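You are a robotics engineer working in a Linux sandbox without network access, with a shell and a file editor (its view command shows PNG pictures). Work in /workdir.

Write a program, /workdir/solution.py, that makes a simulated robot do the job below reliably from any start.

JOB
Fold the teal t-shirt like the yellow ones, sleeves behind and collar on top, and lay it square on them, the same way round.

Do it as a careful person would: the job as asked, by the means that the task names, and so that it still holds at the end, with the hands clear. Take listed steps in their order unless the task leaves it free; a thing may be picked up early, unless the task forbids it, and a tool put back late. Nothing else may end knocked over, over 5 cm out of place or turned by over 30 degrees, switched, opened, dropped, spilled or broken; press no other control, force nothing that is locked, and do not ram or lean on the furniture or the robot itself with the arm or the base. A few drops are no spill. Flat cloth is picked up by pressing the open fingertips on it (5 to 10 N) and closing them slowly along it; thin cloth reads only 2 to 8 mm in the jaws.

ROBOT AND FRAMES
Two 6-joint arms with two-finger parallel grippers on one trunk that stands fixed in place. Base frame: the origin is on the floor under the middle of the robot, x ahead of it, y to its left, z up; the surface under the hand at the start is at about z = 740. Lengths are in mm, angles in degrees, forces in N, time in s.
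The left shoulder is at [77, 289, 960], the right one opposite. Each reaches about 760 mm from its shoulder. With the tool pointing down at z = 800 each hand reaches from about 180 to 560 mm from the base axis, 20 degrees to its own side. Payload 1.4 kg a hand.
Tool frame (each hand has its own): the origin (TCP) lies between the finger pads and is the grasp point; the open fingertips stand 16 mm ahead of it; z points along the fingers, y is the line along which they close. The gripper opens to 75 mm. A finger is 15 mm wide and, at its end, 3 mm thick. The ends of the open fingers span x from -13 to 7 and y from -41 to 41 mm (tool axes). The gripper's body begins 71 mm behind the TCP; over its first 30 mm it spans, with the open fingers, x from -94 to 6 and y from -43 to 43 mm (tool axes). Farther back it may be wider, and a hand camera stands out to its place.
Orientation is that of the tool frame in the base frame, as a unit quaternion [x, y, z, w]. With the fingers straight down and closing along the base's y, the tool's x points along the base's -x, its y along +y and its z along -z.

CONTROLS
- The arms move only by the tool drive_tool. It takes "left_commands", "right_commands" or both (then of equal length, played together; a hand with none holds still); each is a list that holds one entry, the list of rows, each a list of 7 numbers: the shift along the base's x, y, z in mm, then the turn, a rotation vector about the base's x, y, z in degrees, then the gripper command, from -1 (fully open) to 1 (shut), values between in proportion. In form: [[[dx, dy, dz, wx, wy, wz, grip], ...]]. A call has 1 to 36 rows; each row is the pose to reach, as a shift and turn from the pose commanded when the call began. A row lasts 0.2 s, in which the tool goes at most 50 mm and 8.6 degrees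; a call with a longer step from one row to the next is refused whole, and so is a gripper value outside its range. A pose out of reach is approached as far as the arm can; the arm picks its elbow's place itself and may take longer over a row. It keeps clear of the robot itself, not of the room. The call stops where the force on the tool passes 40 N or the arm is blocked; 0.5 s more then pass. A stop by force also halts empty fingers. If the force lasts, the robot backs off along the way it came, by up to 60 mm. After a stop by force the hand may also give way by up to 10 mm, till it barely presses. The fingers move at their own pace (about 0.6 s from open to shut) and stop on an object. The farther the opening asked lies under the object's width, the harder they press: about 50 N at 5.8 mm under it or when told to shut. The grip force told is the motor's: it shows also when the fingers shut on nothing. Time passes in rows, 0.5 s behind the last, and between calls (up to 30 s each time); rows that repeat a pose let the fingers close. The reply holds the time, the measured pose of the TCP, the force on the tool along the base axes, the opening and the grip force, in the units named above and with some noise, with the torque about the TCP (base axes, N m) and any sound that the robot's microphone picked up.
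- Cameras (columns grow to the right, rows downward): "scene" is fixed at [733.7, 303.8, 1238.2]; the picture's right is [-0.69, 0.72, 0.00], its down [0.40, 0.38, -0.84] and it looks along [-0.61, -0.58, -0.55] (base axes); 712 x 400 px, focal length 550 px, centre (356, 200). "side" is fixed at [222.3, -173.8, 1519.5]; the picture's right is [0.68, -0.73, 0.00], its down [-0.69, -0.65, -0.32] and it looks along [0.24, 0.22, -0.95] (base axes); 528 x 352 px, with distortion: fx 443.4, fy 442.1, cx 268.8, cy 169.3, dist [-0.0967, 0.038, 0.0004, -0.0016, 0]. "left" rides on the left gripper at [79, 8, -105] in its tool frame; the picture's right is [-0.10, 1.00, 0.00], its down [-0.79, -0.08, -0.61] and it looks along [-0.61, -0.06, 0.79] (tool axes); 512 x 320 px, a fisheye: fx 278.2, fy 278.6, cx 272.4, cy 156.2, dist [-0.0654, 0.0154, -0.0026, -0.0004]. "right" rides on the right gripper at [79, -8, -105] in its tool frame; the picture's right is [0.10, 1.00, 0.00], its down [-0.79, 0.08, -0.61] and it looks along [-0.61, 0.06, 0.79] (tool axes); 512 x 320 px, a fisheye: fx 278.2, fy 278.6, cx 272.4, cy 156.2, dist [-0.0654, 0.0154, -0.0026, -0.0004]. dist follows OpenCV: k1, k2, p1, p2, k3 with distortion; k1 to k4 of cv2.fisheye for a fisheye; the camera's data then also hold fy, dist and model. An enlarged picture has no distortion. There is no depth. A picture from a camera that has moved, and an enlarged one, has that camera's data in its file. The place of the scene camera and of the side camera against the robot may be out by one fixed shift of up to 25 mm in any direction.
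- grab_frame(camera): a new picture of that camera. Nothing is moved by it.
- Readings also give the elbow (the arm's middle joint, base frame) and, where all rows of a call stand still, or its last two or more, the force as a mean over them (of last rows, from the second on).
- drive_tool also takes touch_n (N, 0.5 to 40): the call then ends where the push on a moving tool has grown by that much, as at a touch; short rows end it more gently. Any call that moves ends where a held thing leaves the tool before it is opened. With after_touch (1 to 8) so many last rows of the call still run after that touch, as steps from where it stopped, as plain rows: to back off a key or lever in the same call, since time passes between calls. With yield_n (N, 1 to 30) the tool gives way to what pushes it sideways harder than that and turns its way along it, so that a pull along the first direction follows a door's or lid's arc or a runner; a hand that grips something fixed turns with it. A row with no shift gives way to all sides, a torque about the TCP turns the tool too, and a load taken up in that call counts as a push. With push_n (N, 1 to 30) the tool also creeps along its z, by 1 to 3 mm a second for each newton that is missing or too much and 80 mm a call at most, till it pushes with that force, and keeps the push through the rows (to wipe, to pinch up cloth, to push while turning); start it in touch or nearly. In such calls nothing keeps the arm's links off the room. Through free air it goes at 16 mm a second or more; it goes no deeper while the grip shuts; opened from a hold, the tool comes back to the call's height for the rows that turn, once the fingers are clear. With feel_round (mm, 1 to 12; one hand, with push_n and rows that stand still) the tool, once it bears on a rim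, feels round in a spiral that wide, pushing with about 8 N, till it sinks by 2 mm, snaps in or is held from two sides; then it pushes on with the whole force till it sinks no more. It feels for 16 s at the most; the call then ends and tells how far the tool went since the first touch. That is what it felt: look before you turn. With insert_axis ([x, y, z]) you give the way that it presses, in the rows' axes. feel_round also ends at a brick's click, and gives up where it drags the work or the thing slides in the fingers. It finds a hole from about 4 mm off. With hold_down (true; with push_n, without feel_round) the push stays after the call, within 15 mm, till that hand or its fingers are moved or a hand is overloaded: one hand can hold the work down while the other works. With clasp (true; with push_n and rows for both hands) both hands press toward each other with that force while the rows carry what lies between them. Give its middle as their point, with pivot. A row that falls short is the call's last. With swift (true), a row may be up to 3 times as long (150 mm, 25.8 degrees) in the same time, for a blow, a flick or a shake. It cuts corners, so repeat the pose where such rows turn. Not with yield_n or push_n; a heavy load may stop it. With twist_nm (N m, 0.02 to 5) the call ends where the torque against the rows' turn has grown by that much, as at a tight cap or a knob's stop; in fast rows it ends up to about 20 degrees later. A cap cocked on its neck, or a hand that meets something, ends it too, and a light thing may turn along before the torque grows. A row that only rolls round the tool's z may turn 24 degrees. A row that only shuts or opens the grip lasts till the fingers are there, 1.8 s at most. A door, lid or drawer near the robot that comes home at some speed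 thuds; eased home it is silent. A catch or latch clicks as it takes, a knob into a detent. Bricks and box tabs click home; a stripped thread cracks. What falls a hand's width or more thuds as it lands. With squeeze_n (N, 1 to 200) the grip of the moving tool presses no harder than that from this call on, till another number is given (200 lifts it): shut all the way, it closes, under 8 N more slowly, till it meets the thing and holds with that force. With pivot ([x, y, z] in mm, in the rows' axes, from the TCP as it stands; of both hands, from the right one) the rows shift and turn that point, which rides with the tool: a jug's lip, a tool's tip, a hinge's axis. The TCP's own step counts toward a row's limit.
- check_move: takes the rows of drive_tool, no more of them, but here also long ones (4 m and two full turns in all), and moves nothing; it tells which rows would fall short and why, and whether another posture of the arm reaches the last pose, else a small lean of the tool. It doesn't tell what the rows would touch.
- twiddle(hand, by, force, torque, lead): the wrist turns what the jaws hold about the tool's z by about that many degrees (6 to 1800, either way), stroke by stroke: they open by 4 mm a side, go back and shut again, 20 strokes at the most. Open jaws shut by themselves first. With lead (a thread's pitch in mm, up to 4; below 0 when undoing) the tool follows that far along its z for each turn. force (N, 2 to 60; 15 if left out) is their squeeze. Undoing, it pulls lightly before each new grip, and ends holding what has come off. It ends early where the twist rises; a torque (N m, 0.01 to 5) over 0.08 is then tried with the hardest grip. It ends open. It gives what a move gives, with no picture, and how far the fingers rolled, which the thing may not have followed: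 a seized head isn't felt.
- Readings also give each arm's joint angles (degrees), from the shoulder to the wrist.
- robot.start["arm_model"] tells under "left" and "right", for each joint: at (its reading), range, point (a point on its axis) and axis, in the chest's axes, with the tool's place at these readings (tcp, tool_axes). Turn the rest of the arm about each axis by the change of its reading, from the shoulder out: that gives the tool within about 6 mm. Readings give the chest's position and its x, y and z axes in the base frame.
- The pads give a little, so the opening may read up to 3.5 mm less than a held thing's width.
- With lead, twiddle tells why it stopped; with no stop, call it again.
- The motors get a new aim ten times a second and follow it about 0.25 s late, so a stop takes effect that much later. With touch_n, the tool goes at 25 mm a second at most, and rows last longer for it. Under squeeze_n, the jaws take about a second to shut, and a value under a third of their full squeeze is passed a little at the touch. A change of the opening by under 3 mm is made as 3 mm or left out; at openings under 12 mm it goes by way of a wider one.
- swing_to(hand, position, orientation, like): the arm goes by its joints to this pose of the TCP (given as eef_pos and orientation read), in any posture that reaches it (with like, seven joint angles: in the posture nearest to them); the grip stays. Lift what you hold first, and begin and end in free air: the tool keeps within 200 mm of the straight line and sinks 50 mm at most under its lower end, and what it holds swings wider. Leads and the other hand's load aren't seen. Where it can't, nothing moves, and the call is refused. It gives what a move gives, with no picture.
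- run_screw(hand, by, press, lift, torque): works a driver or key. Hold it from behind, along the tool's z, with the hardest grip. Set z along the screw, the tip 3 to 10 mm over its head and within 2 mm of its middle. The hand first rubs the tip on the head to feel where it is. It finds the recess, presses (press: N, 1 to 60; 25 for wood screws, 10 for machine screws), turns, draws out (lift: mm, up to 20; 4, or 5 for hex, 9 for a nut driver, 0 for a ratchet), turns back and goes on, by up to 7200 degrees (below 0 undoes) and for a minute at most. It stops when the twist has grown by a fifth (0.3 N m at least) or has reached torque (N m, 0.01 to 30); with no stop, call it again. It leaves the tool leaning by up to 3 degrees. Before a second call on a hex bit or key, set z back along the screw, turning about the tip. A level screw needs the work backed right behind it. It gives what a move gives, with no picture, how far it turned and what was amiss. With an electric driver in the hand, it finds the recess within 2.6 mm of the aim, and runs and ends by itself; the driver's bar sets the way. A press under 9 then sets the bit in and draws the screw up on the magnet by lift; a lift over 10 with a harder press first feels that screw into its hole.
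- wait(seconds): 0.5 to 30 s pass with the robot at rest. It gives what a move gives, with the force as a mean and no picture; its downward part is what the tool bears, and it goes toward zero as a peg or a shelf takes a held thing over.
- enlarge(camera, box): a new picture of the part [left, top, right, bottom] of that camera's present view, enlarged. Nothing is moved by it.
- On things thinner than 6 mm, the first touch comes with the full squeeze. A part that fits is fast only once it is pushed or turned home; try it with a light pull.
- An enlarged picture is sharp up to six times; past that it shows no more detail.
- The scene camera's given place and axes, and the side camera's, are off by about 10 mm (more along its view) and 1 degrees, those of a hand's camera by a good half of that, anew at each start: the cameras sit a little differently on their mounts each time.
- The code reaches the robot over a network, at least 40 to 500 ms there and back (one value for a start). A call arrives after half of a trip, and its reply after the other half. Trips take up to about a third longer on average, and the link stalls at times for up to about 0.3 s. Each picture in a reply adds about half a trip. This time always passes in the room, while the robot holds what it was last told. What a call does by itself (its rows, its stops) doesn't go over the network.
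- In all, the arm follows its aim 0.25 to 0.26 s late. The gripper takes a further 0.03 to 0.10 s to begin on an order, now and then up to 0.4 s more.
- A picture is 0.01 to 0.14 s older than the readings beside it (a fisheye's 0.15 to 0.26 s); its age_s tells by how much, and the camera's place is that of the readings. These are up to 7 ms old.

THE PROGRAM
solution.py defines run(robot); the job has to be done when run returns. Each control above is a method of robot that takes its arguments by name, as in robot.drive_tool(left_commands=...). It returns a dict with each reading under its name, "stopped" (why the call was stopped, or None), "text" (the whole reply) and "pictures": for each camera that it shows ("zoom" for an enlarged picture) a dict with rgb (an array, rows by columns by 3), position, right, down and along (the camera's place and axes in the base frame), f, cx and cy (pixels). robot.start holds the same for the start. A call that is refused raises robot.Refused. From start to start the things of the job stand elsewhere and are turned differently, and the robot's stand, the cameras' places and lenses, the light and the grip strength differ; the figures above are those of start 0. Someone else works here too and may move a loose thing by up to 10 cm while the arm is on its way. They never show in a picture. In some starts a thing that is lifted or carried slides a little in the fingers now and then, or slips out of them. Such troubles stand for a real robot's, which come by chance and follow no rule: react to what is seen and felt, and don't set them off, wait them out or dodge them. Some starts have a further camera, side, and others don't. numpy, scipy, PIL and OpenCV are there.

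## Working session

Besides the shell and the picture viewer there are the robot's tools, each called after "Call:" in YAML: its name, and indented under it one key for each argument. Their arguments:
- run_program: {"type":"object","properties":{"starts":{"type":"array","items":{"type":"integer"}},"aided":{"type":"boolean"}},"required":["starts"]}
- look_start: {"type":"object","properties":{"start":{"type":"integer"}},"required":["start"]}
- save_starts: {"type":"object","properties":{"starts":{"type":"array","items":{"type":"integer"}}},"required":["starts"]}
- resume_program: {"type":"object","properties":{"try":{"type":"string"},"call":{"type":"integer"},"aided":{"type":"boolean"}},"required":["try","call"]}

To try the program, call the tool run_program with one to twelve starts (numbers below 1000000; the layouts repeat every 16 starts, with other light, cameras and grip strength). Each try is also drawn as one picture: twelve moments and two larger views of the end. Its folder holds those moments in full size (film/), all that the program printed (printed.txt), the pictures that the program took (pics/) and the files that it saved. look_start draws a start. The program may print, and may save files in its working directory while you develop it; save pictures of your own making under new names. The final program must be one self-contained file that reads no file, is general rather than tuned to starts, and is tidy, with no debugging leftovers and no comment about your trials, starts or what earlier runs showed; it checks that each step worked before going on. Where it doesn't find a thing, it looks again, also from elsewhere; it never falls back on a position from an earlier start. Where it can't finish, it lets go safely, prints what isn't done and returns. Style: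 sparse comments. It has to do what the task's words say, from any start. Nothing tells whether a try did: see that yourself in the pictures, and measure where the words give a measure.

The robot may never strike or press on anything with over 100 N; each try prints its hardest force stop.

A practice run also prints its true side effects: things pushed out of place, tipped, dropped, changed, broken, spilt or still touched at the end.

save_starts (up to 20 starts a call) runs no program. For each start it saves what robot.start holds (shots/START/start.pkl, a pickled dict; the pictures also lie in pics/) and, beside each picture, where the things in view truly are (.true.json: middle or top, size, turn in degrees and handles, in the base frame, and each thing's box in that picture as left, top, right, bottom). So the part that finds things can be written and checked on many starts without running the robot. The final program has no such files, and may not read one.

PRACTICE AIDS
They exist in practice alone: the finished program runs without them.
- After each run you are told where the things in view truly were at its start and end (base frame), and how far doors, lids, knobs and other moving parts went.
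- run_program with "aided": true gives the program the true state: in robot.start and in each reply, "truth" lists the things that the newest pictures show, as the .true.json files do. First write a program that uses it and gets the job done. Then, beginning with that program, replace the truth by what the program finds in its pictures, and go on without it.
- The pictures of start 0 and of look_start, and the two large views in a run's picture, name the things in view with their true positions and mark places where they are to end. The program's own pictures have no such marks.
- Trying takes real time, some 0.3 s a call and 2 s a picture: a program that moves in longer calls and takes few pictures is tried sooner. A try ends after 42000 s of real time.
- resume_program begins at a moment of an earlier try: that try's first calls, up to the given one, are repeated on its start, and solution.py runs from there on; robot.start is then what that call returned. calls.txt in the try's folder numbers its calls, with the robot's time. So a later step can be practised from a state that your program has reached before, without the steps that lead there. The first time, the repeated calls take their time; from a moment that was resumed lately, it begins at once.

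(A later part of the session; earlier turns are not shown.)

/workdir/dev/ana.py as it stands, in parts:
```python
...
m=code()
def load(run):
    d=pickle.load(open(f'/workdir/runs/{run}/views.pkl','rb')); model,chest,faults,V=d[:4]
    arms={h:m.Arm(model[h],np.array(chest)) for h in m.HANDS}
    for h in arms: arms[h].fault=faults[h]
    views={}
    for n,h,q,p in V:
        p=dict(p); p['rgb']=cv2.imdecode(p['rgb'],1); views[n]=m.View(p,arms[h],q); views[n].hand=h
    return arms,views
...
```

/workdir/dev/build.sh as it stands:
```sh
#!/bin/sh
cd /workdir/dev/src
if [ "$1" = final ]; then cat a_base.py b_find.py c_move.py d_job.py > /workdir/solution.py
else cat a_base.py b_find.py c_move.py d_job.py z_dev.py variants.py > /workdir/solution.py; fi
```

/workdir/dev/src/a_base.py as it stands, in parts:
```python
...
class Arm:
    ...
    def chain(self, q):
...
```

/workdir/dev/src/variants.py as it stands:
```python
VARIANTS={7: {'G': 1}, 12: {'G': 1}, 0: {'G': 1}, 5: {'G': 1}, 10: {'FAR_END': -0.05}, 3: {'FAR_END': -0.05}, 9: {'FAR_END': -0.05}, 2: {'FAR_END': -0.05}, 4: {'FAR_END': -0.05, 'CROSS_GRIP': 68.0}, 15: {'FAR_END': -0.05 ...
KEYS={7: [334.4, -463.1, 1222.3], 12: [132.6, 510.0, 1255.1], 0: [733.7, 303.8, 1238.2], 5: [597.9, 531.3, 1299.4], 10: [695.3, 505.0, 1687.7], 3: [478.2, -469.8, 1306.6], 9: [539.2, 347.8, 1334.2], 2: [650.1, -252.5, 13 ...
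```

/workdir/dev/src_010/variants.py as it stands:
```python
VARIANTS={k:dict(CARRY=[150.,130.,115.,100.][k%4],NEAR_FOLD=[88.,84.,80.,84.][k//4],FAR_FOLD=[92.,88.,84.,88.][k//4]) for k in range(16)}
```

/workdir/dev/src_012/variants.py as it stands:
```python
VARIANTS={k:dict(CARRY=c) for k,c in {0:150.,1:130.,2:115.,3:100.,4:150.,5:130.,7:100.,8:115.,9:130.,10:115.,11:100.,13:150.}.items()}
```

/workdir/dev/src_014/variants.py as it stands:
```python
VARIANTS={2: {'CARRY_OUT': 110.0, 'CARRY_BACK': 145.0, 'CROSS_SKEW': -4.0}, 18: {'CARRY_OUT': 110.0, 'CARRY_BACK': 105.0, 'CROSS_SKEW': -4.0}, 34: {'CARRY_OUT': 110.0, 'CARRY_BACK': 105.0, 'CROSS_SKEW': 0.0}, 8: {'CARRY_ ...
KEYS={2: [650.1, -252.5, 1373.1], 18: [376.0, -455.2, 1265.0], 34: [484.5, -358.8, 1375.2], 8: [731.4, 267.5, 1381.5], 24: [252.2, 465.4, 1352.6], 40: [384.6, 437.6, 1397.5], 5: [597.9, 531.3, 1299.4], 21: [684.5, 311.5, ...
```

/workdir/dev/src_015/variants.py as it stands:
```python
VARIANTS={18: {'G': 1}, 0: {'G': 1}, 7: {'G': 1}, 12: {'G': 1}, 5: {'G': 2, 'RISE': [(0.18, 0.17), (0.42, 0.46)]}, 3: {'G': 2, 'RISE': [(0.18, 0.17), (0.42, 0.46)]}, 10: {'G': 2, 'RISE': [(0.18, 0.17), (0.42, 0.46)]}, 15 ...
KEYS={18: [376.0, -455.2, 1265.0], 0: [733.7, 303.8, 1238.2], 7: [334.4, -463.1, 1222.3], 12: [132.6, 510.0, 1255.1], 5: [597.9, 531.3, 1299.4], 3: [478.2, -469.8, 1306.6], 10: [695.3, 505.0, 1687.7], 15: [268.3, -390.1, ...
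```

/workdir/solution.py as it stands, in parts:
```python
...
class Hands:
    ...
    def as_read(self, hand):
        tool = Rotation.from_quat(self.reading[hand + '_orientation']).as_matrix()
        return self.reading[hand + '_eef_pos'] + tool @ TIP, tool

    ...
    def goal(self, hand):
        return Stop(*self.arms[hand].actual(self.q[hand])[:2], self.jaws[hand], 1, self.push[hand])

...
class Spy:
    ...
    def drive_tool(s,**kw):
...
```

```bash
cd /workdir; ls; ls -d */016* */*016* 2>/dev/null | head -20; cat dev/t_s2.py; cat dev/ed.py; cat dev/mkvar.py
```

```text
dev
pics
runs
shots
solution.py
start0
runs/016_start0
runs/016_start0
runs/016_start10
runs/016_start10
runs/016_start12
runs/016_start12
runs/016_start13
runs/016_start13
runs/016_start15
runs/016_start15
runs/016_start2
runs/016_start2
runs/016_start3
runs/016_start3
runs/016_start4
runs/016_start4
runs/016_start5
runs/016_start5
runs/016_start6
runs/016_start6
from ana import *
import re,json
tag=sys.argv[1]; ims=[]
R=np.array([[-114.5,-94.5],[114.5,-94.5],[114.5,94.5],[-114.5,94.5]])
def rect(v,F,z,k=1.25,half=(150,135)):
    U,W=np.meshgrid(np.arange(half[0],-half[0],-1/k),np.arange(half[1],-half[1],-1/k),indexing='ij'); P=np.c_[F.world(np.c_[U.ravel(),W.ravel()]),np.full(U.size,z)]
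    px=pixels(v,P).astype(np.float32).reshape(*U.shape,2); return cv2.remap(cv2.cvtColor(np.asarray(v.picture['rgb']),cv2.COLOR_RGB2BGR),px[...,0],px[...,1],cv2.INTER_LINEAR)
if __name__=='__main__':
  for s in sys.argv[2:]:
    run=f'{tag}_start{s}'; L=open(f'/workdir/runs/{run}/log.txt').read().split('\n')
    k=[i for i,l in enumerate(L) if 'STACK' in l]
    if not k: continue
    i=k[-1]; n=int(re.match(r'\[(\d+)\]',[l for l in L[:i] if l.startswith('[')][-1])[1]); T=[l for l in L[i:] if 'TRUTH' in l][0]
    t=json.loads(T[T.index('{'):T.rindex('}')+1]); F=m.Frame(*eval(re.search(r'pile (\([^)]*\))',T)[1])); est=re.search(r'pile \[\s*(\S+)\s+(\S+?)\s*\] (\S+)',L[i])
    loc=lambda p:F.local(np.array(p,float)).round().astype(int).tolist()
    print(s,re.sub('[A-Z_:\x27 ]','',L[0][L[0].index('{'):]),'pile',F.place,F.yaw,'est',loc([est[1],est[2]]),round(float(est[3])-F.yaw),'centre',loc(t['centre']),'neck',loc(t['neck']),t['neck'][2],'corners',[loc(c) for c in t['own_corners']],'top',t['top_z'],L[i][L[i].index('upper'):])
    arms,V=load(run); a,b=[rect(V[n+j],F,790) for j in(1,2)]; w=a.shape[1]//2; im=np.hstack([a[:,:w],b[:,w:]])
    draw(im,R,(0,150,0,135),1.25); cv2.putText(im,s+' '+re.sub('[A-Z_:\x27]','',L[0][L[0].index('{'):])[1:-1],(4,16),0,0.5,(0,0,255),1); ims.append(im)
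  sheet(ims,4)
def sub(p,*pairs):
    p='/workdir/dev/'+p; s=open(p).read()
    for a,b in pairs:
        assert s.count(a)==1,(p,a,s.count(a))
        s=s.replace(a,b)
    open(p,'w').write(s)
def between(p,a,b,new):
    p='/workdir/dev/'+p; s=open(p).read(); i=s.index(a); j=s.index(b,i) if b else len(s)
    open(p,'w').write(s[:i]+new+s[j:])
import pickle,numpy as np
def write(V):
    K={k:np.round(pickle.load(open(f'/workdir/shots/{k}/start.pkl','rb'))['pictures']['scene']['position'],1).tolist() for k in V}
    open('/workdir/dev/src/variants.py','w').write(f'VARIANTS={V!r}\nKEYS={K!r}\n')
```

```bash
cd /workdir; cut -c1-230 runs/016_start10/log.txt | grep -v TRUTH
```

```text
start 10 0.0 {'FAR_END': -0.05}
[1] survey<run rows=5 t=2.4 real=6 | l [327, 196, 840] e=[-3, 1, 0] F=[0, 1, 3] w=75.0 | r [327, -106, 839] e=[-3, -1, -1] F=[0, 1, 2] w=75.0  
[4] survey<run rows=10 t=6.4 real=20 | l [349, 174, 834] e=[-1, 0, -1] F=[7, -2, 0] w=75.0 | r [348, -86, 834] e=[-2, 0, -1] F=[6, 4, 0] w=75.0  
[7] survey<run rows=15 t=11.6 real=37 | l [561, 165, 833] e=[1, 1, 3] F=[-11, 3, -1] w=75.0 | r [560, -74, 835] e=[0, 2, 5] F=[-11, -4, -1] w=75.0  
[10] survey<run rows=9 t=15.4 real=49 | l [449, 195, 831] e=[-1, 1, -4] F=[8, -1, -1] w=75.0 | r [448, -107, 830] e=[-2, -1, -5] F=[4, 2, -2] w=75.0  
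[13] survey<run rows=5 t=18.4 real=59 | l [299, 172, 849] e=[-1, -2, -1] F=[4, -2, -2] w=75.0 | r [300, -81, 848] e=[0, 5, -2] F=[4, 4, -1] w=75.0  
[16] survey<run rows=6 t=21.7 real=70 | l [405, 224, 962] e=[5, -1, 2] F=[-7, 1, -3] w=75.0 | r [403, -132, 962] e=[3, 4, 2] F=[-7, -4, -3] w=75.0  
   SURVEY shirt hem=[190.  84.] yaw=0.2 mid=[419.  85.] 0.2 edges=[[300, 300, 300], [300, 300, 300]] match=0.92 pile [ 322. -286.] 1.1 lower=[ 6.  6. -3.] upper=None match=1.00 [[0.1, 0.1, 0.6, 0.8, 0.5, -2.4, 0.7, 0.6, 0.4, -0.2,
[19] hover<hover_over_shirt rows=17 t=32.3 real=104 | l [530, 200, 830] e=[1, -1, 1] F=[-12, 2, -1] w=75.0 | r [301, -33, 826] e=[1, -3, -3] F=[4, 2, 0] w=75.0  
      hover shirt hem=[191.  88.] yaw=0.1 mid=[420.  88.] 0.1 edges=[[300, 300, 300], [300, 300, 300]] match=1.00
[22] press<slide rows=7 t=35.8 real=171 | l [527, 200, 743] e=[-2, 0, 0] F=[4, -2, 9] w=74.9 | r [295, -35, 743] e=[-5, -4, 0] F=[-2, -2, 8] w=74.9  
[23] slide<bring_shirt rows=32 t=43.4 real=549 | l [344, 329, 813] e=[2, 2, -1] F=[0, 0, -3] w=75.0 | r [586, -99, 812] e=[-2, -2, -2] F=[11, 4, 0] w=75.0  
[24] find<find_shirt rows=20 t=48.4 real=562 | l [432, 305, 962] e=[2, -1, 2] F=[-2, 1, -2] w=75.0 | r [458, -40, 962] e=[28, 24, 2] F=[-10, -9, -8] w=75.0  
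   FOUND the open shirt shirt hem=[ 418. -117.] yaw=82.9 mid=[446. 111.] 82.9 edges=[[300, 300, 300], [300, 300, 300]] match=0.85
[27] hover<hover_over_shirt rows=5 t=51.5 real=574 | l [377, 294, 828] e=[-2, 0, -1] F=[2, 1, 2] w=48.2 | r [343, -78, 827] e=[2, -2, -2] F=[5, 4, 0] w=48.2  
      hover shirt hem=[ 425. -116.] yaw=84.1 mid=[449. 112.] 84.1 edges=[[300, 300, 300], [300, 300, 300]] match=0.65
[30] press<pinch rows=8 t=55.1 real=627 | l [376, 294, 744] e=[-4, 1, 1] F=[-2, 0, 9] w=48.2 | r [338, -80, 742] e=[-3, -4, -1] F=[-1, -1, 9] w=48.2  
[31] pinch<fold_near_side rows=6 t=62.8 real=1156 | l [380, 295, 744] e=[0, 2, 2] F=[-3, 0, 10] w=3.5 | r [340, -82, 743] e=[-1, -5, 1] F=[-2, -3, 6] w=3.7  
[32] carry<fold rows=13 t=66.5 real=1396 | l [540, 285, 925] e=[-1, -2, -3] F=[-1, 0, -2] w=3.4 | r [550, -86, 933] e=[1, 5, 5] F=[-7, -6, -3] w=3.6  
[33] carry<fold rows=15 t=70.6 real=1632 | l [292, 286, 750] e=[1, -1, -2] F=[1, 1, 6] w=3.4 | r [300, -92, 753] e=[1, -1, 1] F=[1, 0, 4] w=3.6  
[34] let_go<fold_near_side rows=6 t=72.7 real=1706 | l [288, 276, 857] e=[15, -11, 9] F=[1, 2, -3] w=25.4 | r [285, -80, 851] e=[6, 11, 5] F=[1, -1, -2] w=24.6  
[35] find<find_shirt rows=6 t=74.8 real=1714 | l [348, 294, 960] e=[3, -2, 0] F=[-5, 0, -4] w=74.9 | r [347, -73, 961] e=[2, 1, 1] F=[-6, -5, -3] w=74.6  
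   FOUND the shirt with one side folded shirt hem=[ 378. -112.] yaw=92.3 mid=[369. 117.] 92.3 edges=[[83, 84, 80], [300, 300, 300]] match=0.94
[38] hover<hover_over_shirt rows=6 t=78.1 real=1731 | l [453, 293, 829] e=[-1, -1, 0] F=[-6, 0, 0] w=47.9 | r [462, -77, 828] e=[3, 1, -1] F=[-6, -5, -1] w=47.9  
      hover shirt hem=[ 378. -111.] yaw=91.8 mid=[371. 118.] 91.8 edges=[[87, 91, 91], [300, 300, 300]] match=0.90
[41] press<pinch rows=7 t=81.6 real=1794 | l [451, 293, 744] e=[-3, 0, 1] F=[-2, 0, 8] w=47.9 | r [455, -79, 741] e=[-3, 0, -2] F=[-3, 0, 7] w=47.9  
[42] pinch<fold_far_side rows=6 t=83.7 real=1916 | l [441, 290, 745] e=[11, -2, 2] F=[6, 0, 1] w=4.0 | r [440, -78, 744] e=[5, 2, 1] F=[8, 3, 2] w=3.6  
[43] carry<fold rows=12 t=87.0 real=2084 | l [298, 286, 910] e=[4, -4, 0] F=[4, 0, 1] w=4.0 | r [318, -85, 894] e=[2, 3, 0] F=[4, 4, 1] w=3.5  
[44] carry<fold rows=11 t=90.1 real=2235 | l [464, 296, 753] e=[2, -1, 1] F=[-8, 0, 1] w=4.0 | r [468, -78, 752] e=[1, 4, 1] F=[-8, -5, 1] w=3.5  
[45] let_go<fold_far_side rows=6 t=92.2 real=2330 | l [478, 295, 851] e=[10, -3, -1] F=[0, -1, -2] w=25.0 | r [477, -77, 845] e=[5, 5, -5] F=[0, 1, -2] w=24.5  
[46] find<find_shirt rows=6 t=94.3 real=2339 | l [336, 303, 964] e=[0, 1, 4] F=[4, 0, 2] w=75.0 | r [332, -74, 966] e=[-4, -6, 6] F=[4, 3, 3] w=74.6  
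[49] find<find_shirt rows=6 t=97.6 real=2355 | l [301, 303, 992] e=[-1, 1, 2] F=[-1, -1, -4] w=75.0 | r [303, -67, 989] e=[2, 1, -1] F=[2, 0, -2] w=74.6  
   FOUND the shirt with both sides folded shirt hem=[ 397. -112.] yaw=89.1 mid=[401. 117.] 88.7 edges=[[93, 85, 79], [89, 85, 81]] match=0.75
[52] hover<hover_over_shirt rows=15 t=102.9 real=2378 | l [427, 231, 834] e=[2, 0, 2] F=[-7, 2, 0] w=75.0 | r [426, 19, 812] e=[48, 46, -20] F=[-14, -11, -5] w=74.6  
      hover shirt hem=[ 410. -118.] yaw=90.8 mid=[404. 111.] 91.3 edges=[[94, 88, 86], [94, 80, 79]] match=0.57
[55] find<find_shirt rows=21 t=109.1 real=2405 | l [366, 301, 959] e=[0, -1, -1] F=[6, -1, 2] w=75.0 | r [368, -69, 959] e=[2, -1, -1] F=[6, 4, 3] w=74.6  
   FOUND the shirt shirt hem=[ 400. -107.] yaw=88.9 mid=[402. 122.] 89.3 edges=[[88, 88, 86], [89, 81, 79]] match=0.93
[58] hover<hover_over_shirt rows=21 t=115.8 real=2432 | l [426, 236, 830] e=[1, -1, -2] F=[0, 0, 2] w=75.0 | r [405, 3, 823] e=[25, 26, -9] F=[-12, -10, -3] w=74.6  
      hover shirt hem=[ 401. -107.] yaw=91.0 mid=[398. 122.] 89.4 edges=[[93, 86, 75], [84, 86, 90]] match=0.69
[61] press<slide rows=7 t=119.3 real=2500 | l [418, 236, 747] e=[-7, 0, 1] F=[-2, -1, 9] w=74.9 | r [387, -12, 743] e=[6, 11, -3] F=[-10, -9, 7] w=74.6  
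[62] slide<bring_shirt rows=32 t=126.8 real=2876 | l [576, 212, 814] e=[-1, 0, -3] F=[11, -2, 0] w=75.0 | r [315, 69, 816] e=[2, 1, -1] F=[4, 4, -2] w=74.6  
[63] find<find_shirt rows=21 t=132.0 real=2894 | l [425, 265, 959] e=[0, -2, -1] F=[8, -1, 1] w=75.0 | r [425, 16, 961] e=[0, -1, 1] F=[9, 7, 4] w=74.6  
[66] find<find_shirt rows=7 t=135.5 real=2911 | l [391, 268, 988] e=[1, 0, -2] F=[0, -1, -4] w=75.0 | r [397, 24, 988] e=[7, 7, -2] F=[4, 4, 0] w=74.6  
   FOUND the narrowed shirt shirt hem=[234. 137.] yaw=-0.9 mid=[463. 146.] 0.4 edges=[[102, 99, 100], [91, 68, 69]] match=0.79
[69] park_left<fetch_pile rows=3 t=138.3 real=2925 | l [321, 301, 954] e=[-9, 1, 4] F=[3, -1, 2] w=75.0  
[70] find<find_pile rows=11 t=141.4 real=2935 | r [291, -295, 976] e=[1, 0, 1] F=[5, 3, 2] w=74.6  
   FOUND the yellow pile pile [ 326. -288.] 1.2 lower=[ 6.  6. -3.] upper=None match=1.00
   PUSH 1.0 {'turn': -9}
[72] hover<push rows=14 t=145.7 real=2952 | r [276, -415, 872] e=[0, 0, -3] F=[2, 0, 2] w=55.3  
      hover pile [ 327. -291.] 1.1 lower=[ 6.  6. -3.] upper=None match=1.00
[74] push<push rows=9 t=149.0 real=2966 | r [276, -408, 753] e=[0, 0, 1] F=[1, -4, -2] w=55.3  
[75] push<push rows=9 t=151.7 real=2980 | r [267, -383, 751] e=[5, -6, -1] F=[-2, 3, 2] w=55.3  
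[76] push<push rows=4 t=153.5 real=2985 | r [270, -385, 881] e=[8, -9, -1] F=[0, 1, -1] w=55.3  
[77] find<find_pile rows=15 t=157.4 real=2998 | r [289, -272, 975] e=[-1, 0, 0] F=[-4, -2, -4] w=75.0  
   FOUND the yellow pile pile [ 328. -266.] -7.0 lower=[ 6.  5. -3.] upper=None match=1.00
   PUSH 1.0 {'length': 167}
[79] hover<push rows=16 t=162.1 real=3018 | r [307, -390, 874] e=[-2, 0, -1] F=[0, 1, 2] w=75.0  
      hover pile [ 332. -268.] -7.5 lower=[ 6.  5. -3.] upper=None match=1.00
[81] push<push rows=9 t=165.4 real=3032 | r [309, -384, 754] e=[-1, -1, 2] F=[2, -5, -2] w=75.0  
[82] push<push rows=17 t=169.7 real=3060 | r [327, -221, 748] e=[-4, -2, -4] F=[3, 2, -3] w=75.0  
[83] push<push rows=4 t=171.4 real=3067 | r [341, -220, 886] e=[10, -1, 4] F=[0, 1, -1] w=75.0  
[84] find<find_pile rows=15 t=175.3 real=3082 | r [290, -108, 975] e=[0, 1, 0] F=[-5, -5, -3] w=75.0  
   FOUND the yellow pile pile [ 355. -107.] -8.0 lower=[ 6.  4. -3.] upper=None match=1.00
[86] hover<hover_over_shirt rows=14 t=179.6 real=3100 | l [457, 209, 834] e=[2, 1, 1] F=[-7, 1, 0] w=66.0 | r [453, 83, 836] e=[3, -1, 3] F=[-7, -7, -1] w=66.0  
      hover shirt hem=[228. 131.] yaw=0.2 mid=[457. 144.] 0.2 edges=[[107, 94, 93], [86, 62, 73]] match=0.63
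[90] hover<hover_over_shirt rows=2 t=182.7 real=3116 | l [459, 208, 835] e=[4, 0, 2] F=[-8, 0, 0] w=66.0 | r [452, 83, 836] e=[3, -1, 3] F=[-8, -8, -2] w=66.0  
      hover shirt hem=[228. 130.] yaw=-0.9 mid=[457. 144.] 0.2 edges=[[108, 99, 102], [85, 57, 64]] match=0.66
[93] press<pinch rows=7 t=187.2 real=3243 | l [453, 208, 747] e=[-2, 0, 0] F=[-2, 1, 7] w=65.8 | r [446, 82, 746] e=[-3, -2, -1] F=[0, 1, 8] w=65.8  
[94] pinch<lay_on_pile rows=6 t=189.3 real=3369 | l [458, 206, 749] e=[-1, -2, 2] F=[-6, 1, 4] w=6.2 | r [450, 82, 748] e=[-3, -2, 1] F=[-7, -7, 3] w=6.1  
[95] carry<draw rows=23 t=194.9 real=3693 | l [650, -76, 855] e=[0, -2, 5] F=[-10, 8, 1] w=4.9 | r [630, -205, 841] e=[-5, -2, -9] F=[7, 1, -2] w=4.6  
      scene pic 97
[98] carry<draw rows=10 t=198.9 real=3918 | l [497, -56, 883] e=[0, -1, -2] F=[7, -5, -1] w=4.9 | r [483, -185, 886] e=[2, -1, 1] F=[7, 1, -1] w=4.6  
      scene pic 100
[101] carry<draw rows=19 t=204.8 real=4228 | l [282, -30, 808] e=[4, -1, 2] F=[2, 0, 3] w=4.9 | r [267, -160, 806] e=[4, -2, 0] F=[2, -2, 3] w=4.6  
      scene pic 103
[104] let_go<lay_on_pile rows=6 t=208.0 real=4322 | l [271, -22, 906] e=[6, -11, 7] F=[1, 1, -2] w=34.9 | r [254, -163, 907] e=[8, 10, 8] F=[0, 0, -1] w=35.5  
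[105] check_stack<run rows=8 t=210.3 real=4328 | l [318, 8, 952] e=[-2, -9, -8] F=[-6, 6, -3] w=74.9 | r [329, -225, 957] e=[9, 7, -3] F=[-3, -1, -2] w=74.9  left hand out of reach, approached as far as the arm can
Not done: an arm did not get through (it fell short)
[106] let_go<run rows=6 t=212.4 real=4333 | l [312, 15, 1052] e=[-3, 5, 0] F=[0, 0, -1] w=74.9 | r [340, -228, 1061] e=[12, -1, 4] F=[-4, -4, -4] w=74.9  
```

```bash
cd /workdir/dev; cat ana.py | head -50; sed -n '20,30p;50,62p' ../runs/016_start10/calls.txt | cut -c1-400; ls ../runs/016_start10 ../runs/016_start10/pics | head -40
```

```text
"""Load a try's views.pkl with the present code."""
import sys,pickle,glob,importlib.util,numpy as np,cv2
def code():
    src=''.join(open(f'/workdir/dev/src/{n}.py').read() for n in('a_base','b_find','c_move','d_job'))
    import types; m=types.ModuleType('m'); exec(compile(src,'m','exec'),m.__dict__); return m
m=code()
def load(run):
    d=pickle.load(open(f'/workdir/runs/{run}/views.pkl','rb')); model,chest,faults,V=d[:4]
    arms={h:m.Arm(model[h],np.array(chest)) for h in m.HANDS}
    for h in arms: arms[h].fault=faults[h]
    views={}
    for n,h,q,p in V:
        p=dict(p); p['rgb']=cv2.imdecode(p['rgb'],1); views[n]=m.View(p,arms[h],q); views[n].hand=h
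    return arms,views
def pixels(v,P):
    c=(P-v.at)@v.axes; r=np.linalg.norm(c[:,:2],axis=1)+1e-9; a=np.arctan2(r,c[:,2])
    px=c[:,:2]/r[:,None]*np.interp(a,v.angles,v.radii)[:,None]*v.focal+v.centre; px[a>1.29]=-99; return px
def dense(poly,n=8):
    return np.vstack([np.linspace(a,b,n,endpoint=False) for a,b in zip(poly,np.roll(poly,-1,0))])
def overlay(v,polys=(),colours=('teal','yellow'),label=''):
    im=cv2.cvtColor(np.asarray(v.picture['rgb']),cv2.COLOR_RGB2BGR).copy()
    for c in colours:
        r=v.outline(c,400)
        if len(r):
            for x,y in pixels(v,v.at+100*r@v.axes.T): cv2.circle(im,(int(round(x)),int(round(y))),1,(0,0,255),-1)
    for poly,z in polys:
        d=dense(poly); 
        for x,y in pixels(v,np.c_[d,np.full(len(d),z)]): cv2.circle(im,(int(round(x)),int(round(y))),1,(255,255,255),-1)
    cv2.putText(im,label,(4,16),0,0.55,(0,0,255),2); return im
def top(v,z,box,s=1.5):
    x0,x1,y0,y1=box; X,Y=np.meshgrid(np.arange(x1,x0,-1/s),np.arange(y1,y0,-1/s),indexing='ij')
    px=pixels(v,np.c_[X.ravel(),Y.ravel(),np.full(X.size,z)]).astype(np.float32).reshape(*X.shape,2)
    return cv2.remap(cv2.cvtColor(np.asarray(v.picture['rgb']),cv2.COLOR_RGB2BGR),px[...,0],px[...,1],cv2.INTER_LINEAR)
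def draw(im,poly,box,s=1.5,col=(255,255,255)):
    cv2.polylines(im,[np.int32(np.round(np.c_[(box[3]-poly[:,1])*s,(box[1]-poly[:,0])*s]))],True,col,1); return im
def sheet(ims,cols,out='/tmp/m.png'):
    h=max(i.shape[0] for i in ims); w=max(i.shape[1] for i in ims)
    ims=[cv2.copyMakeBorder(i,0,h-i.shape[0]+2,0,w-i.shape[1]+2,cv2.BORDER_CONSTANT) for i in ims]
    while len(ims)%cols: ims.append(ims[0]*0)
    cv2.imwrite(out,np.vstack([np.hstack(ims[i:i+cols]) for i in range(0,len(ims),cols)]))
20 32.7 s grab_frame
21 33.2 s grab_frame
22 35.8 s drive_tool
23 43.4 s drive_tool
24 48.4 s drive_tool
25 48.8 s grab_frame
26 49.3 s grab_frame
27 51.5 s drive_tool
28 51.9 s grab_frame
29 52.4 s grab_frame
30 55.1 s drive_tool
50 98.0 s grab_frame
51 98.6 s grab_frame
52 102.9 s drive_tool
53 103.2 s grab_frame
54 103.8 s grab_frame
55 109.1 s drive_tool
56 109.5 s grab_frame
57 110.0 s grab_frame
58 115.8 s drive_tool
59 116.2 s grab_frame
60 116.7 s grab_frame
61 119.3 s drive_tool
62 126.8 s drive_tool
../runs/016_start10:
calls.txt
film
film.png
log.txt
pics
printed.txt
solution.py
views.pkl

../runs/016_start10/pics:
000_left.json
000_left.png
000_right.json
000_right.png
000_scene.json
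000_scene.png
000_side.json
000_side.png
002_left.json
002_left.png
003_right.json
003_right.png
006_left.json
006_left.png
007_right.json
007_right.png
010_left.json
010_left.png
011_right.json
011_right.png
013_left.json
013_left.png
014_right.json
014_right.png
017_left.json
017_left.png
018_right.json
018_right.png
020_left.json
```

```bash
cd /workdir/dev; cat > /tmp/a.py <<'E'
from ana import *
arms,V=load('016_start10')
for n in sorted(V):
    v=V[n]
    if v.hand!='right': continue
    tip,tool=v.arm.chain(v.q)[:2]
    cam=tip-tool@m.TIP+tool@np.array([79,-8,-105.])
    print(n,v.q.round(1),'cam by q',cam.round(),'pic',np.round(v.picture['position']),'diff',(np.array(v.picture['position'])-cam).round(), v.picture.get('age_s'))
d=pickle.load(open('/workdir/shots/10/start.pkl','rb'))
print(d['arm_model']['right']['range'])
print({k:(d['pictures'][k]['position']) for k in d['pictures']})
E
PYTHONPATH=. python3 /tmp/a.py
```

```text
Traceback (most recent call last):
  File "/tmp/a.py", line 1, in <module>
    from ana import *
  File "/workdir/dev/ana.py", line 2, in <module>
    import sys,pickle,glob,importlib.util,numpy as np,cv2
ModuleNotFoundError: No module named 'cv2'
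```

```bash
cd /workdir/dev; echo $PYTHONPATH; cp /tmp/a.py a_tmp.py; python3 a_tmp.py
```

```text
3 [ 32.1  26.1 102.   52.3  90.   32.2] cam by q [ 246. -114.  959.] pic [ 246. -115.  957.] diff [-0. -1. -2.] 0.229
6 [ 29.6  25.  105.1  50.4  89.6  88.8] cam by q [300. -22. 953.] pic [301. -22. 952.] diff [ 1.  0. -1.] 0.239
9 [ 23.5  52.1  60.8  41.9  85.  -10.3] cam by q [ 462. -152.  907.] pic [ 463. -152.  907.] diff [ 1. -0.  0.] 0.228
12 [ 22.1  35.4  89.4  46.   67.3 -65.2] cam by q [ 455. -229.  905.] pic [ 454. -230.  904.] diff [-0. -2. -1.] 0.211
15 [ 47.7  23.3 104.1  52.9  89.8 -43.2] cam by q [ 309. -160.  966.] pic [ 307. -162.  967.] diff [-1. -2.  1.] 0.219
18 [ 29.5  26.6  72.2  77.1  86.5 -50. ] cam by q [ 392. -222. 1072.] pic [ 391. -223. 1070.] diff [-1. -1. -1.] 0.213
21 [ 46.5  22.5 108.3  39.8  92.   82.2] cam by q [211.  31. 948.] pic [212.  32. 946.] diff [ 1.  1. -1.] 0.243
26 [ 40.1  41.7  45.6  74.3  92.4 -38.4] cam by q [ 415. -112. 1075.] pic [ 415. -113. 1074.] diff [-0. -1. -1.] 0.216
29 [ 47.7  27.3 100.9  42.6  92.8 -33.5] cam by q [ 316. -134.  945.] pic [ 315. -135.  942.] diff [-1. -1. -3.] 0.227
37 [ 47.6  21.4  77.9  69.4  93.  -30.7] cam by q [ 312. -132. 1076.] pic [ 310. -135. 1076.] diff [-2. -3.  0.] 0.224
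40 [ 37.1  44.4  72.   53.7  92.5 -53.3] cam by q [ 449. -139.  953.] pic [ 450. -140.  952.] diff [ 1. -1. -1.] 0.232
48 [ 49.   20.8  77.7  72.1  92.3 -30. ] cam by q [ 301. -131. 1082.] pic [ 300. -132. 1081.] diff [-1. -1. -1.] 0.226
51 [49.2 19.3 74.5 76.5 92.5  5. ] cam by q [ 228. -105. 1099.] pic [ 226. -106. 1098.] diff [-2. -1. -0.] 0.22
54 [42.6 64.3 39.1 68.4 89.2 10.8] cam by q [350. -12. 925.] pic [350. -12. 921.] diff [-0.  0. -3.] 0.213
57 [ 45.8  27.4  70.1  72.9  93.2 -32.5] cam by q [ 335. -126. 1076.] pic [ 335. -128. 1075.] diff [-0. -1. -1.] 0.232
60 [43.1 60.7 44.5 70.6 89.3 10.6] cam by q [334. -22. 939.] pic [335. -22. 937.] diff [ 0.  0. -2.] 0.215
65 [ 48.1  42.3  45.   71.   94.2 -29.7] cam by q [ 376.  -56. 1068.] pic [ 376.  -58. 1066.] diff [ 1. -1. -2.] 0.215
68 [48.  40.7 40.9 75.2 93.4  3.8] cam by q [ 307.  -31. 1082.] pic [ 306.  -30. 1082.] diff [-2.  0. -1.] 0.224
71 [  2.8  -9.2 109.2  70.3  91.9   4.2] cam by q [ 191. -295. 1083.] pic [ 190. -296. 1082.] diff [-0. -1. -1.] 0.224
73 [-46.8   0.9 126.5  50.1  84.9  46.2] cam by q [ 241. -363.  991.] pic [ 242. -365.  990.] diff [ 1. -1. -1.] 0.234
78 [  8.8  -8.8 109.1  70.1  92.4  10.8] cam by q [ 190. -267. 1082.] pic [ 189. -268. 1081.] diff [-1. -1. -1.] 0.239
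80 [-39.1  -0.2 127.1  48.6  83.4  62.3] cam by q [ 283. -337.  997.] pic [ 284. -338.  997.] diff [ 1. -1. -1.] 0.224
85 [40.3  7.  93.2 70.1 92.2 42.3] cam by q [ 189.  -93. 1085.] pic [ 188.  -95. 1085.] diff [-1. -2. -0.] 0.23
88 [ 45.   49.1  62.6  38.3  76.5 -37.2] cam by q [434. -17. 919.] pic [434. -18. 918.] diff [-0. -1. -1.] 0.226
92 [ 45.1  49.1  62.5  38.5  76.3 -37.7] cam by q [435. -16. 920.] pic [434. -17. 918.] diff [-1. -1. -1.] 0.227
[[-148.0, 173.0], [-88.0, 118.0], [0.0, 0.0], [2.0, 175.0], [-88.0, 88.0], [2.0, 178.0], [-118.0, 118.0]]
{'scene': array([ 695.3,  505. , 1687.7]), 'right': array([ 187.5,  -60.1, 1055.9]), 'left': array([ 289.6,  214.3, 1056.7]), 'side': array([ 123.6,  129.7, 1514.6])}
```

```bash
cd /workdir/dev; rm a_tmp.py; cp -r src src_016; cat src/variants.py | cut -c1-300; ./build.sh; cat >> /workdir/solution.py <<'E'

_d=Spy.drive_tool
def probe(s,**kw):
    H=s.job.hands
    r=_d(s,**kw)
    if 'right_commands' in kw and np.linalg.norm(H.tip('right')-H.goal('right').tip)>22:
        print(r['text']); print(np.round(kw['right_commands'][0],1)); print('plan q',H.q['right'].round(1),'row',H.last_row['right'].round(1),'sent',H.sent['right'][0].round(),'read',H.as_read('right')[0].round())
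        g=kw['right_commands'][0][-1][6]
        print(s.r.check_move(right_commands=[[[0,0,0,0,0,0,g]]*2])['text'])
        for rows in ([[0,0,0,0,0,0,g]]*4,[[0,0,0,0,0,0,g]]*4,[[0,0,-2,0,0,0,g]]*3,[[-5,-5,0,0,0,0,g]]*3):
            r=s.r.drive_tool(right_commands=[rows]); H.reading=r; print(rows[-1],r['text']); print('read',H.as_read('right')[0].round(),flush=True)
        r=s.r.drive_tool(left_commands=[[[0,40,0,0,0,0,-1],[0,80,0,0,0,0,-1],[0,80,0,0,0,0,-1]]],right_commands=[[[0,0,0,0,0,0,g]]*3]); H.reading=r; print(r['text']); print('read',H.as_read('right')[0].round(),flush=True)
        raise RuntimeError('probe end')
    if s.n>27: raise RuntimeError('nothing')
    return r
Spy.drive_tool=probe
E
```

```text
VARIANTS={7: {'G': 1}, 12: {'G': 1}, 0: {'G': 1}, 5: {'G': 1}, 10: {'FAR_END': -0.05}, 3: {'FAR_END': -0.05}, 9: {'FAR_END': -0.05}, 2: {'FAR_END': -0.05}, 4: {'FAR_END': -0.05, 'CROSS_GRIP': 68.0}, 15: {'FAR_END': -0.05, 'CROSS_GRIP': 68.0}, 6: {'FAR_END': -0.05, 'CROSS_GRIP': 68.0}, 13: {'FAR_END'
KEYS={7: [334.4, -463.1, 1222.3], 12: [132.6, 510.0, 1255.1], 0: [733.7, 303.8, 1238.2], 5: [597.9, 531.3, 1299.4], 10: [695.3, 505.0, 1687.7], 3: [478.2, -469.8, 1306.6], 9: [539.2, 347.8, 1334.2], 2: [650.1, -252.5, 1373.1], 4: [329.3, -519.6, 1283.8], 15: [268.3, -390.1, 1335.0], 6: [378.4, -401.
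```

Call:
run_program:
  starts: [10]
  aided: true

```text
start 10: the program ran to its end; ended at 57 s after 32 calls; force stops 0; side effects: none; picture: runs/017_start10/film.png
truly, at the start (base frame, mm): teal t-shirt middle [424.0, 85.0, 742.0], its own corners (two of the hem, then the upper outer ends) [[193.0, 252.0, 742.0], [193.0, -81.0, 742.0], [539.0, -167.0, 743.0], [539.0, 337.0, 743.0]], the middle of its top edge [627.0, 85.0, 742.0], 100% lying open; folded yellow t-shirt middle [322.0, -283.0, 771.0], turned -90.0 degrees; folded yellow t-shirt middle [332.0, -280.0, 750.0], turned -92.0 degrees; wooden tray middle [353.0, 525.0, 752.0], turned -90.0 degrees
truly, at the end (base frame, mm): teal t-shirt middle [445.0, 119.0, 742.0], its own corners (two of the hem, then the upper outer ends) [[261.0, -89.0, 742.0], [593.0, -119.0, 742.0], [702.0, 192.0, 742.0], [207.0, 252.0, 741.0]], the middle of its top edge [465.0, 315.0, 742.0], 100% lying open; wooden tray middle [353.0, 525.0, 752.0], turned -90.0 degrees; folded yellow t-shirt middle [322.0, -283.0, 771.0], turned -90.0 degrees; folded yellow t-shirt middle [332.0, -280.0, 750.0], turned -92.0 degrees
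```

```bash
cd /workdir; sed -n '/^\[24\]/,$p' runs/017_start10/log.txt | cut -c1-220 | grep -v -E "torque|chest|gripper_width|grip_force|orientation"
```

```text
[24] move<find rows=20 t=47.5 real=237 | l [431, 304, 960] e=[1, -1, 0] F=[-2, 1, -3] w=75.0 | r [457, -41, 961] e=[27, 24, 1] F=[-10, -9, -8] w=75.0  
t: 47.5
left_eef_pos: [425.3, 305.3, 973.7]
left_contact_force: [-2.5, 1.1, -3.3]
left_joint angles: [5.6, 22.1, 0.0, 79.4, 77.1, 89.8, -71.5]
left_elbow: [178.9, 288.1, 1204.9]
right_eef_pos: [448.8, -16.9, 990.1]
right_contact_force: [-10.4, -9.4, -8.5]
right_joint angles: [40.2, 41.6, 0.0, 45.8, 74.3, 92.5, -38.4]
right_elbow: [209.0, -174.0, 1156.9]
left joints allow a turn about the tool's z of: [40.0, -200.0]
right joints allow a turn about the tool's z of: [160.0, -80.0]
[[ -12.2    1.9    5.5   -2.7    0.9    0.8   -1. ]
 [ -20.5    4.3   12.7   -4.     1.4    1.8   -1. ]
 [ -28.9    6.8   19.9   -5.2    1.9    2.8   -1. ]
 [ -35.9    9.8   28.9   -6.3    2.     3.8   -1. ]
 [ -41.4   13.7   40.1   -7.3    1.8    4.8   -1. ]
 [ -46.9   17.7   51.6   -8.2    1.6    5.7   -1. ]
 [ -55.5   20.2   58.6   -9.4    2.     6.7   -1. ]
 [ -64.1   22.8   65.6  -10.6    2.5    7.8   -1. ]
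 [ -72.7   25.3   72.6  -11.8    3.     8.8   -1. ]
 [ -81.4   27.9   79.5  -13.     3.4    9.8   -1. ]
 [ -90.1   30.4   86.5  -14.2    3.9   10.8   -1. ]
 [ -98.9   33.    93.4  -15.4    4.3   11.8   -1. ]
 [-107.6   35.5  100.3  -16.6    4.8   12.8   -1. ]
 [-116.4   38.1  107.2  -17.8    5.3   13.9   -1. ]
 [-125.2   40.7  114.   -19.     5.8   14.9   -1. ]
 [-134.1   43.3  120.9  -20.2    6.2   15.9   -1. ]
 [-142.9   45.8  125.7  -21.5    6.9   17.    -1. ]
 [-151.5   48.6  126.6  -23.     8.    18.1   -1. ]
 [-160.    51.5  125.6  -24.7    9.4   19.3   -1. ]
 [-160.    51.5  125.6  -24.7    9.4   19.3   -1. ]]
plan q [ 40.1  41.8  46.3  82.2  92.6 -38.5] row [ 40.4  42.9  45.1  82.8  93.3 -39.   75. ] sent [427. -38. 966.] read [453. -14. 975.]
every row is in reach
[0, 0, 0, 0, 0, 0, -1.0] t: 49.6
left_eef_pos: [425.6, 305.3, 973.9]
left_contact_force: [-4.2, 1.3, -3.3]
left_mean force: [-2.54, 0.78, -3.53]
left_joint angles: [5.7, 22.1, 0.0, 79.4, 77.2, 89.8, -72.0]
left_elbow: [178.9, 288.1, 1204.9]
right_eef_pos: [449.4, -16.4, 990.4]
right_contact_force: [-9.5, -8.3, -8.2]
right_mean force: [-9.74, -9.17, -8.04]
right_joint angles: [40.2, 41.7, 0.0, 45.6, 74.3, 92.5, -38.4]
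right_elbow: [210.1, -174.1, 1157.1]
right joints allow a turn about the tool's z of: [160.0, -80.0]
read [454. -14. 975.]
[0, 0, 0, 0, 0, 0, -1.0] t: 51.3
left_eef_pos: [425.8, 305.2, 974.1]
left_contact_force: [-3.2, 1.3, -3.2]
left_mean force: [-2.71, 0.72, -3.15]
left_joint angles: [5.7, 22.1, 0.0, 79.3, 77.2, 89.8, -72.0]
left_elbow: [178.9, 288.1, 1204.9]
right_eef_pos: [449.4, -16.3, 990.4]
right_contact_force: [-9.4, -9.6, -9.2]
right_mean force: [-9.62, -8.9, -8.09]
right_joint angles: [40.2, 41.8, 0.0, 45.6, 74.3, 92.5, -38.4]
right_elbow: [210.1, -174.1, 1157.1]
right joints allow a turn about the tool's z of: [160.0, -80.0]
read [454. -14. 975.]
[0, 0, -2, 0, 0, 0, -1.0] t: 52.8
left_eef_pos: [426.0, 304.7, 974.4]
left_contact_force: [-2.9, -0.4, -3.0]
left_mean force: [-2.54, 0.74, -3.3]
left_joint angles: [5.7, 22.1, 0.0, 79.3, 77.2, 89.8, -72.0]
left_elbow: [178.9, 288.1, 1204.9]
right_eef_pos: [449.7, -15.9, 990.7]
right_contact_force: [-0.9, -1.8, -1.8]
right_mean force: [-2.15, -2.38, -2.34]
right_joint angles: [40.2, 42.0, 0.0, 45.1, 74.5, 92.5, -38.4]
right_elbow: [209.8, -172.9, 1156.1]
right joints allow a turn about the tool's z of: [160.0, -80.0]
read [454. -13. 976.]
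[-5, -5, 0, 0, 0, 0, -1.0] t: 54.3
left_eef_pos: [426.1, 304.6, 974.6]
left_contact_force: [-2.6, 1.1, -3.3]
left_mean force: [-2.41, 0.6, -2.79]
left_joint angles: [5.7, 22.1, 0.0, 79.3, 77.2, 89.8, -72.0]
left_elbow: [178.9, 288.1, 1204.9]
right_eef_pos: [436.2, -27.1, 970.9]
right_contact_force: [7.0, 5.8, 0.4]
right_mean force: [7.27, 5.85, 0.6]
right_joint angles: [40.3, 41.8, 0.0, 49.4, 75.5, 92.6, -38.4]
right_elbow: [209.0, -173.0, 1157.0]
right joints allow a turn about the tool's z of: [160.0, -80.0]
read [439. -25. 955.]
t: 55.7
left_eef_pos: [426.0, 386.1, 975.1]
left_contact_force: [4.8, 1.1, 2.3]
left_joint angles: [-6.6, 22.1, 0.0, 79.1, 77.1, 89.9, -83.9]
left_elbow: [178.9, 313.9, 1205.0]
right_eef_pos: [436.1, -27.1, 970.8]
right_contact_force: [6.8, 5.5, 1.2]
right_joint angles: [40.3, 41.8, 0.0, 49.5, 75.5, 92.6, -38.4]
right_elbow: [209.0, -173.0, 1157.0]
left joints allow a turn about the tool's z of: [30.0, -210.0]
right joints allow a turn about the tool's z of: [160.0, -80.0]
read [439. -25. 955.]
Traceback (most recent call last):
  File "solution.py", line 953, in run
    try: _run(spy)
         ~~~~^^^^^
  File "solution.py", line 893, in run
    job.run()
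    ~~~~~~~^^
  File "solution.py", line 531, in run
    self.turn_across(Frame(work_x, start[1] + 35, 90))
    ~~~~~~~~~~~~~~~~^^^^^^^^^^^^^^^^^^^^^^^^^^^^^^^^^^
  File "solution.py", line 717, in turn_across
    self.bring_shirt(goal, 'the open shirt', grips, CLOTH)
    ~~~~~~~~~~~~~~~~^^^^^^^^^^^^^^^^^^^^^^^^^^^^^^^^^^^^^^
  File "solution.py", line 709, in bring_shirt
    self.find_shirt(name)
    ~~~~~~~~~~~~~~~^^^^^^
  File "solution.py", line 598, in find_shirt
    self.shirt = self.find(self.shirt, name, self.stances(middle, apart))
                 ~~~~~~~~~^^^^^^^^^^^^^^^^^^^^^^^^^^^^^^^^^^^^^^^^^^^^^^^
  File "solution.py", line 932, in wrapped
    r=f(*a,**k); after(r,*a); return r
  File "solution.py", line 578, in find
    self.pose_for_picture(stance)
    ~~~~~~~~~~~~~~~~~~~~~^^^^^^^^
  File "solution.py", line 572, in pose_for_picture
    self.go({hand: [stop, Stop(stop.tip)] for hand, stop in stops.items()})
    ~~~~~~~^^^^^^^^^^^^^^^^^^^^^^^^^^^^^^^^^^^^^^^^^^^^^^^^^^^^^^^^^^^^^^^^
  File "solution.py", line 541, in go
    if not self.hands.move(paths, pace):
           ~~~~~~~~~~~~~~~^^^^^^^^^^^^^
  File "solution.py", line 465, in move
    self.reading = self.robot.drive_tool(**commands)
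                   ~~~~~~~~~~~~~~~~~~~~~^^^^^^^^^^^^
  File "solution.py", line 974, in probe
    raise RuntimeError('probe end')
RuntimeError: probe end
      TRUTH {"centre":[445,119,742],"top_z":751,"own_corners":[[261,-89,742],[593,-119,742],[702,192,742],[207,252,741]],"lies_open":1,"neck":[465,315,742]} pile (322.0, -283.0, 0.0) (332.0, -280.0, -2.0)
```

```bash
cd /workdir; sed -n '/^\[24\]/,$p' runs/017_start10/log.txt | cut -c1-220 | grep -E "right_(ft|contact|joint|orient)|^read|^\[[-0-9]*,"; grep SURVEY runs/017_start10/log.txt
```

```text
right_orientation: [-0.623, 0.766, -0.019, 0.159]
right_contact_force: [-10.4, -9.4, -8.5]
right_ft_torque: [0.61, -0.59, -0.04]
right_joint angles: [40.2, 41.6, 0.0, 45.8, 74.3, 92.5, -38.4]
[0, 0, 0, 0, 0, 0, -1.0] t: 49.6
right_orientation: [-0.622, 0.766, -0.02, 0.16]
right_contact_force: [-9.5, -8.3, -8.2]
right_ft_torque: [0.65, -0.66, -0.03]
right_joint angles: [40.2, 41.7, 0.0, 45.6, 74.3, 92.5, -38.4]
read [454. -14. 975.]
[0, 0, 0, 0, 0, 0, -1.0] t: 51.3
right_orientation: [-0.622, 0.766, -0.02, 0.16]
right_contact_force: [-9.4, -9.6, -9.2]
right_ft_torque: [0.65, -0.66, 0.0]
right_joint angles: [40.2, 41.8, 0.0, 45.6, 74.3, 92.5, -38.4]
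read [454. -14. 975.]
[0, 0, -2, 0, 0, 0, -1.0] t: 52.8
right_orientation: [-0.622, 0.766, -0.02, 0.16]
right_contact_force: [-0.9, -1.8, -1.8]
right_ft_torque: [0.61, -0.56, 0.01]
right_joint angles: [40.2, 42.0, 0.0, 45.1, 74.5, 92.5, -38.4]
read [454. -13. 976.]
[-5, -5, 0, 0, 0, 0, -1.0] t: 54.3
right_orientation: [-0.627, 0.77, -0.02, 0.116]
right_contact_force: [7.0, 5.8, 0.4]
right_ft_torque: [0.41, -0.35, -0.05]
right_joint angles: [40.3, 41.8, 0.0, 49.4, 75.5, 92.6, -38.4]
read [439. -25. 955.]
right_orientation: [-0.627, 0.77, -0.02, 0.116]
right_contact_force: [6.8, 5.5, 1.2]
right_ft_torque: [0.37, -0.35, -0.04]
right_joint angles: [40.3, 41.8, 0.0, 49.5, 75.5, 92.6, -38.4]
read [439. -25. 955.]
   SURVEY shirt hem=[191.  84.] yaw=0.2 mid=[420.  85.] 0.2 edges=[[300, 300, 300], [300, 300, 300]] match=0.92 pile [ 322. -286.] 1.1 lower=[ 5.  6. -3.] upper=None match=1.00 [[0.0, 0.0, 0.6, 0.8, 0.5, -2.4, 0.7, 0.7, 0.4, -0.2, -0.2, 0.0, 2.6, -3.9, -2.6], [0.6, 0.9, 0.1, 8.9, -2.4, -0.8, -0.7, -0.7, -2.3, -0.4, 0.2, 0.1, -2.2, -4.1, -4.9]]
```

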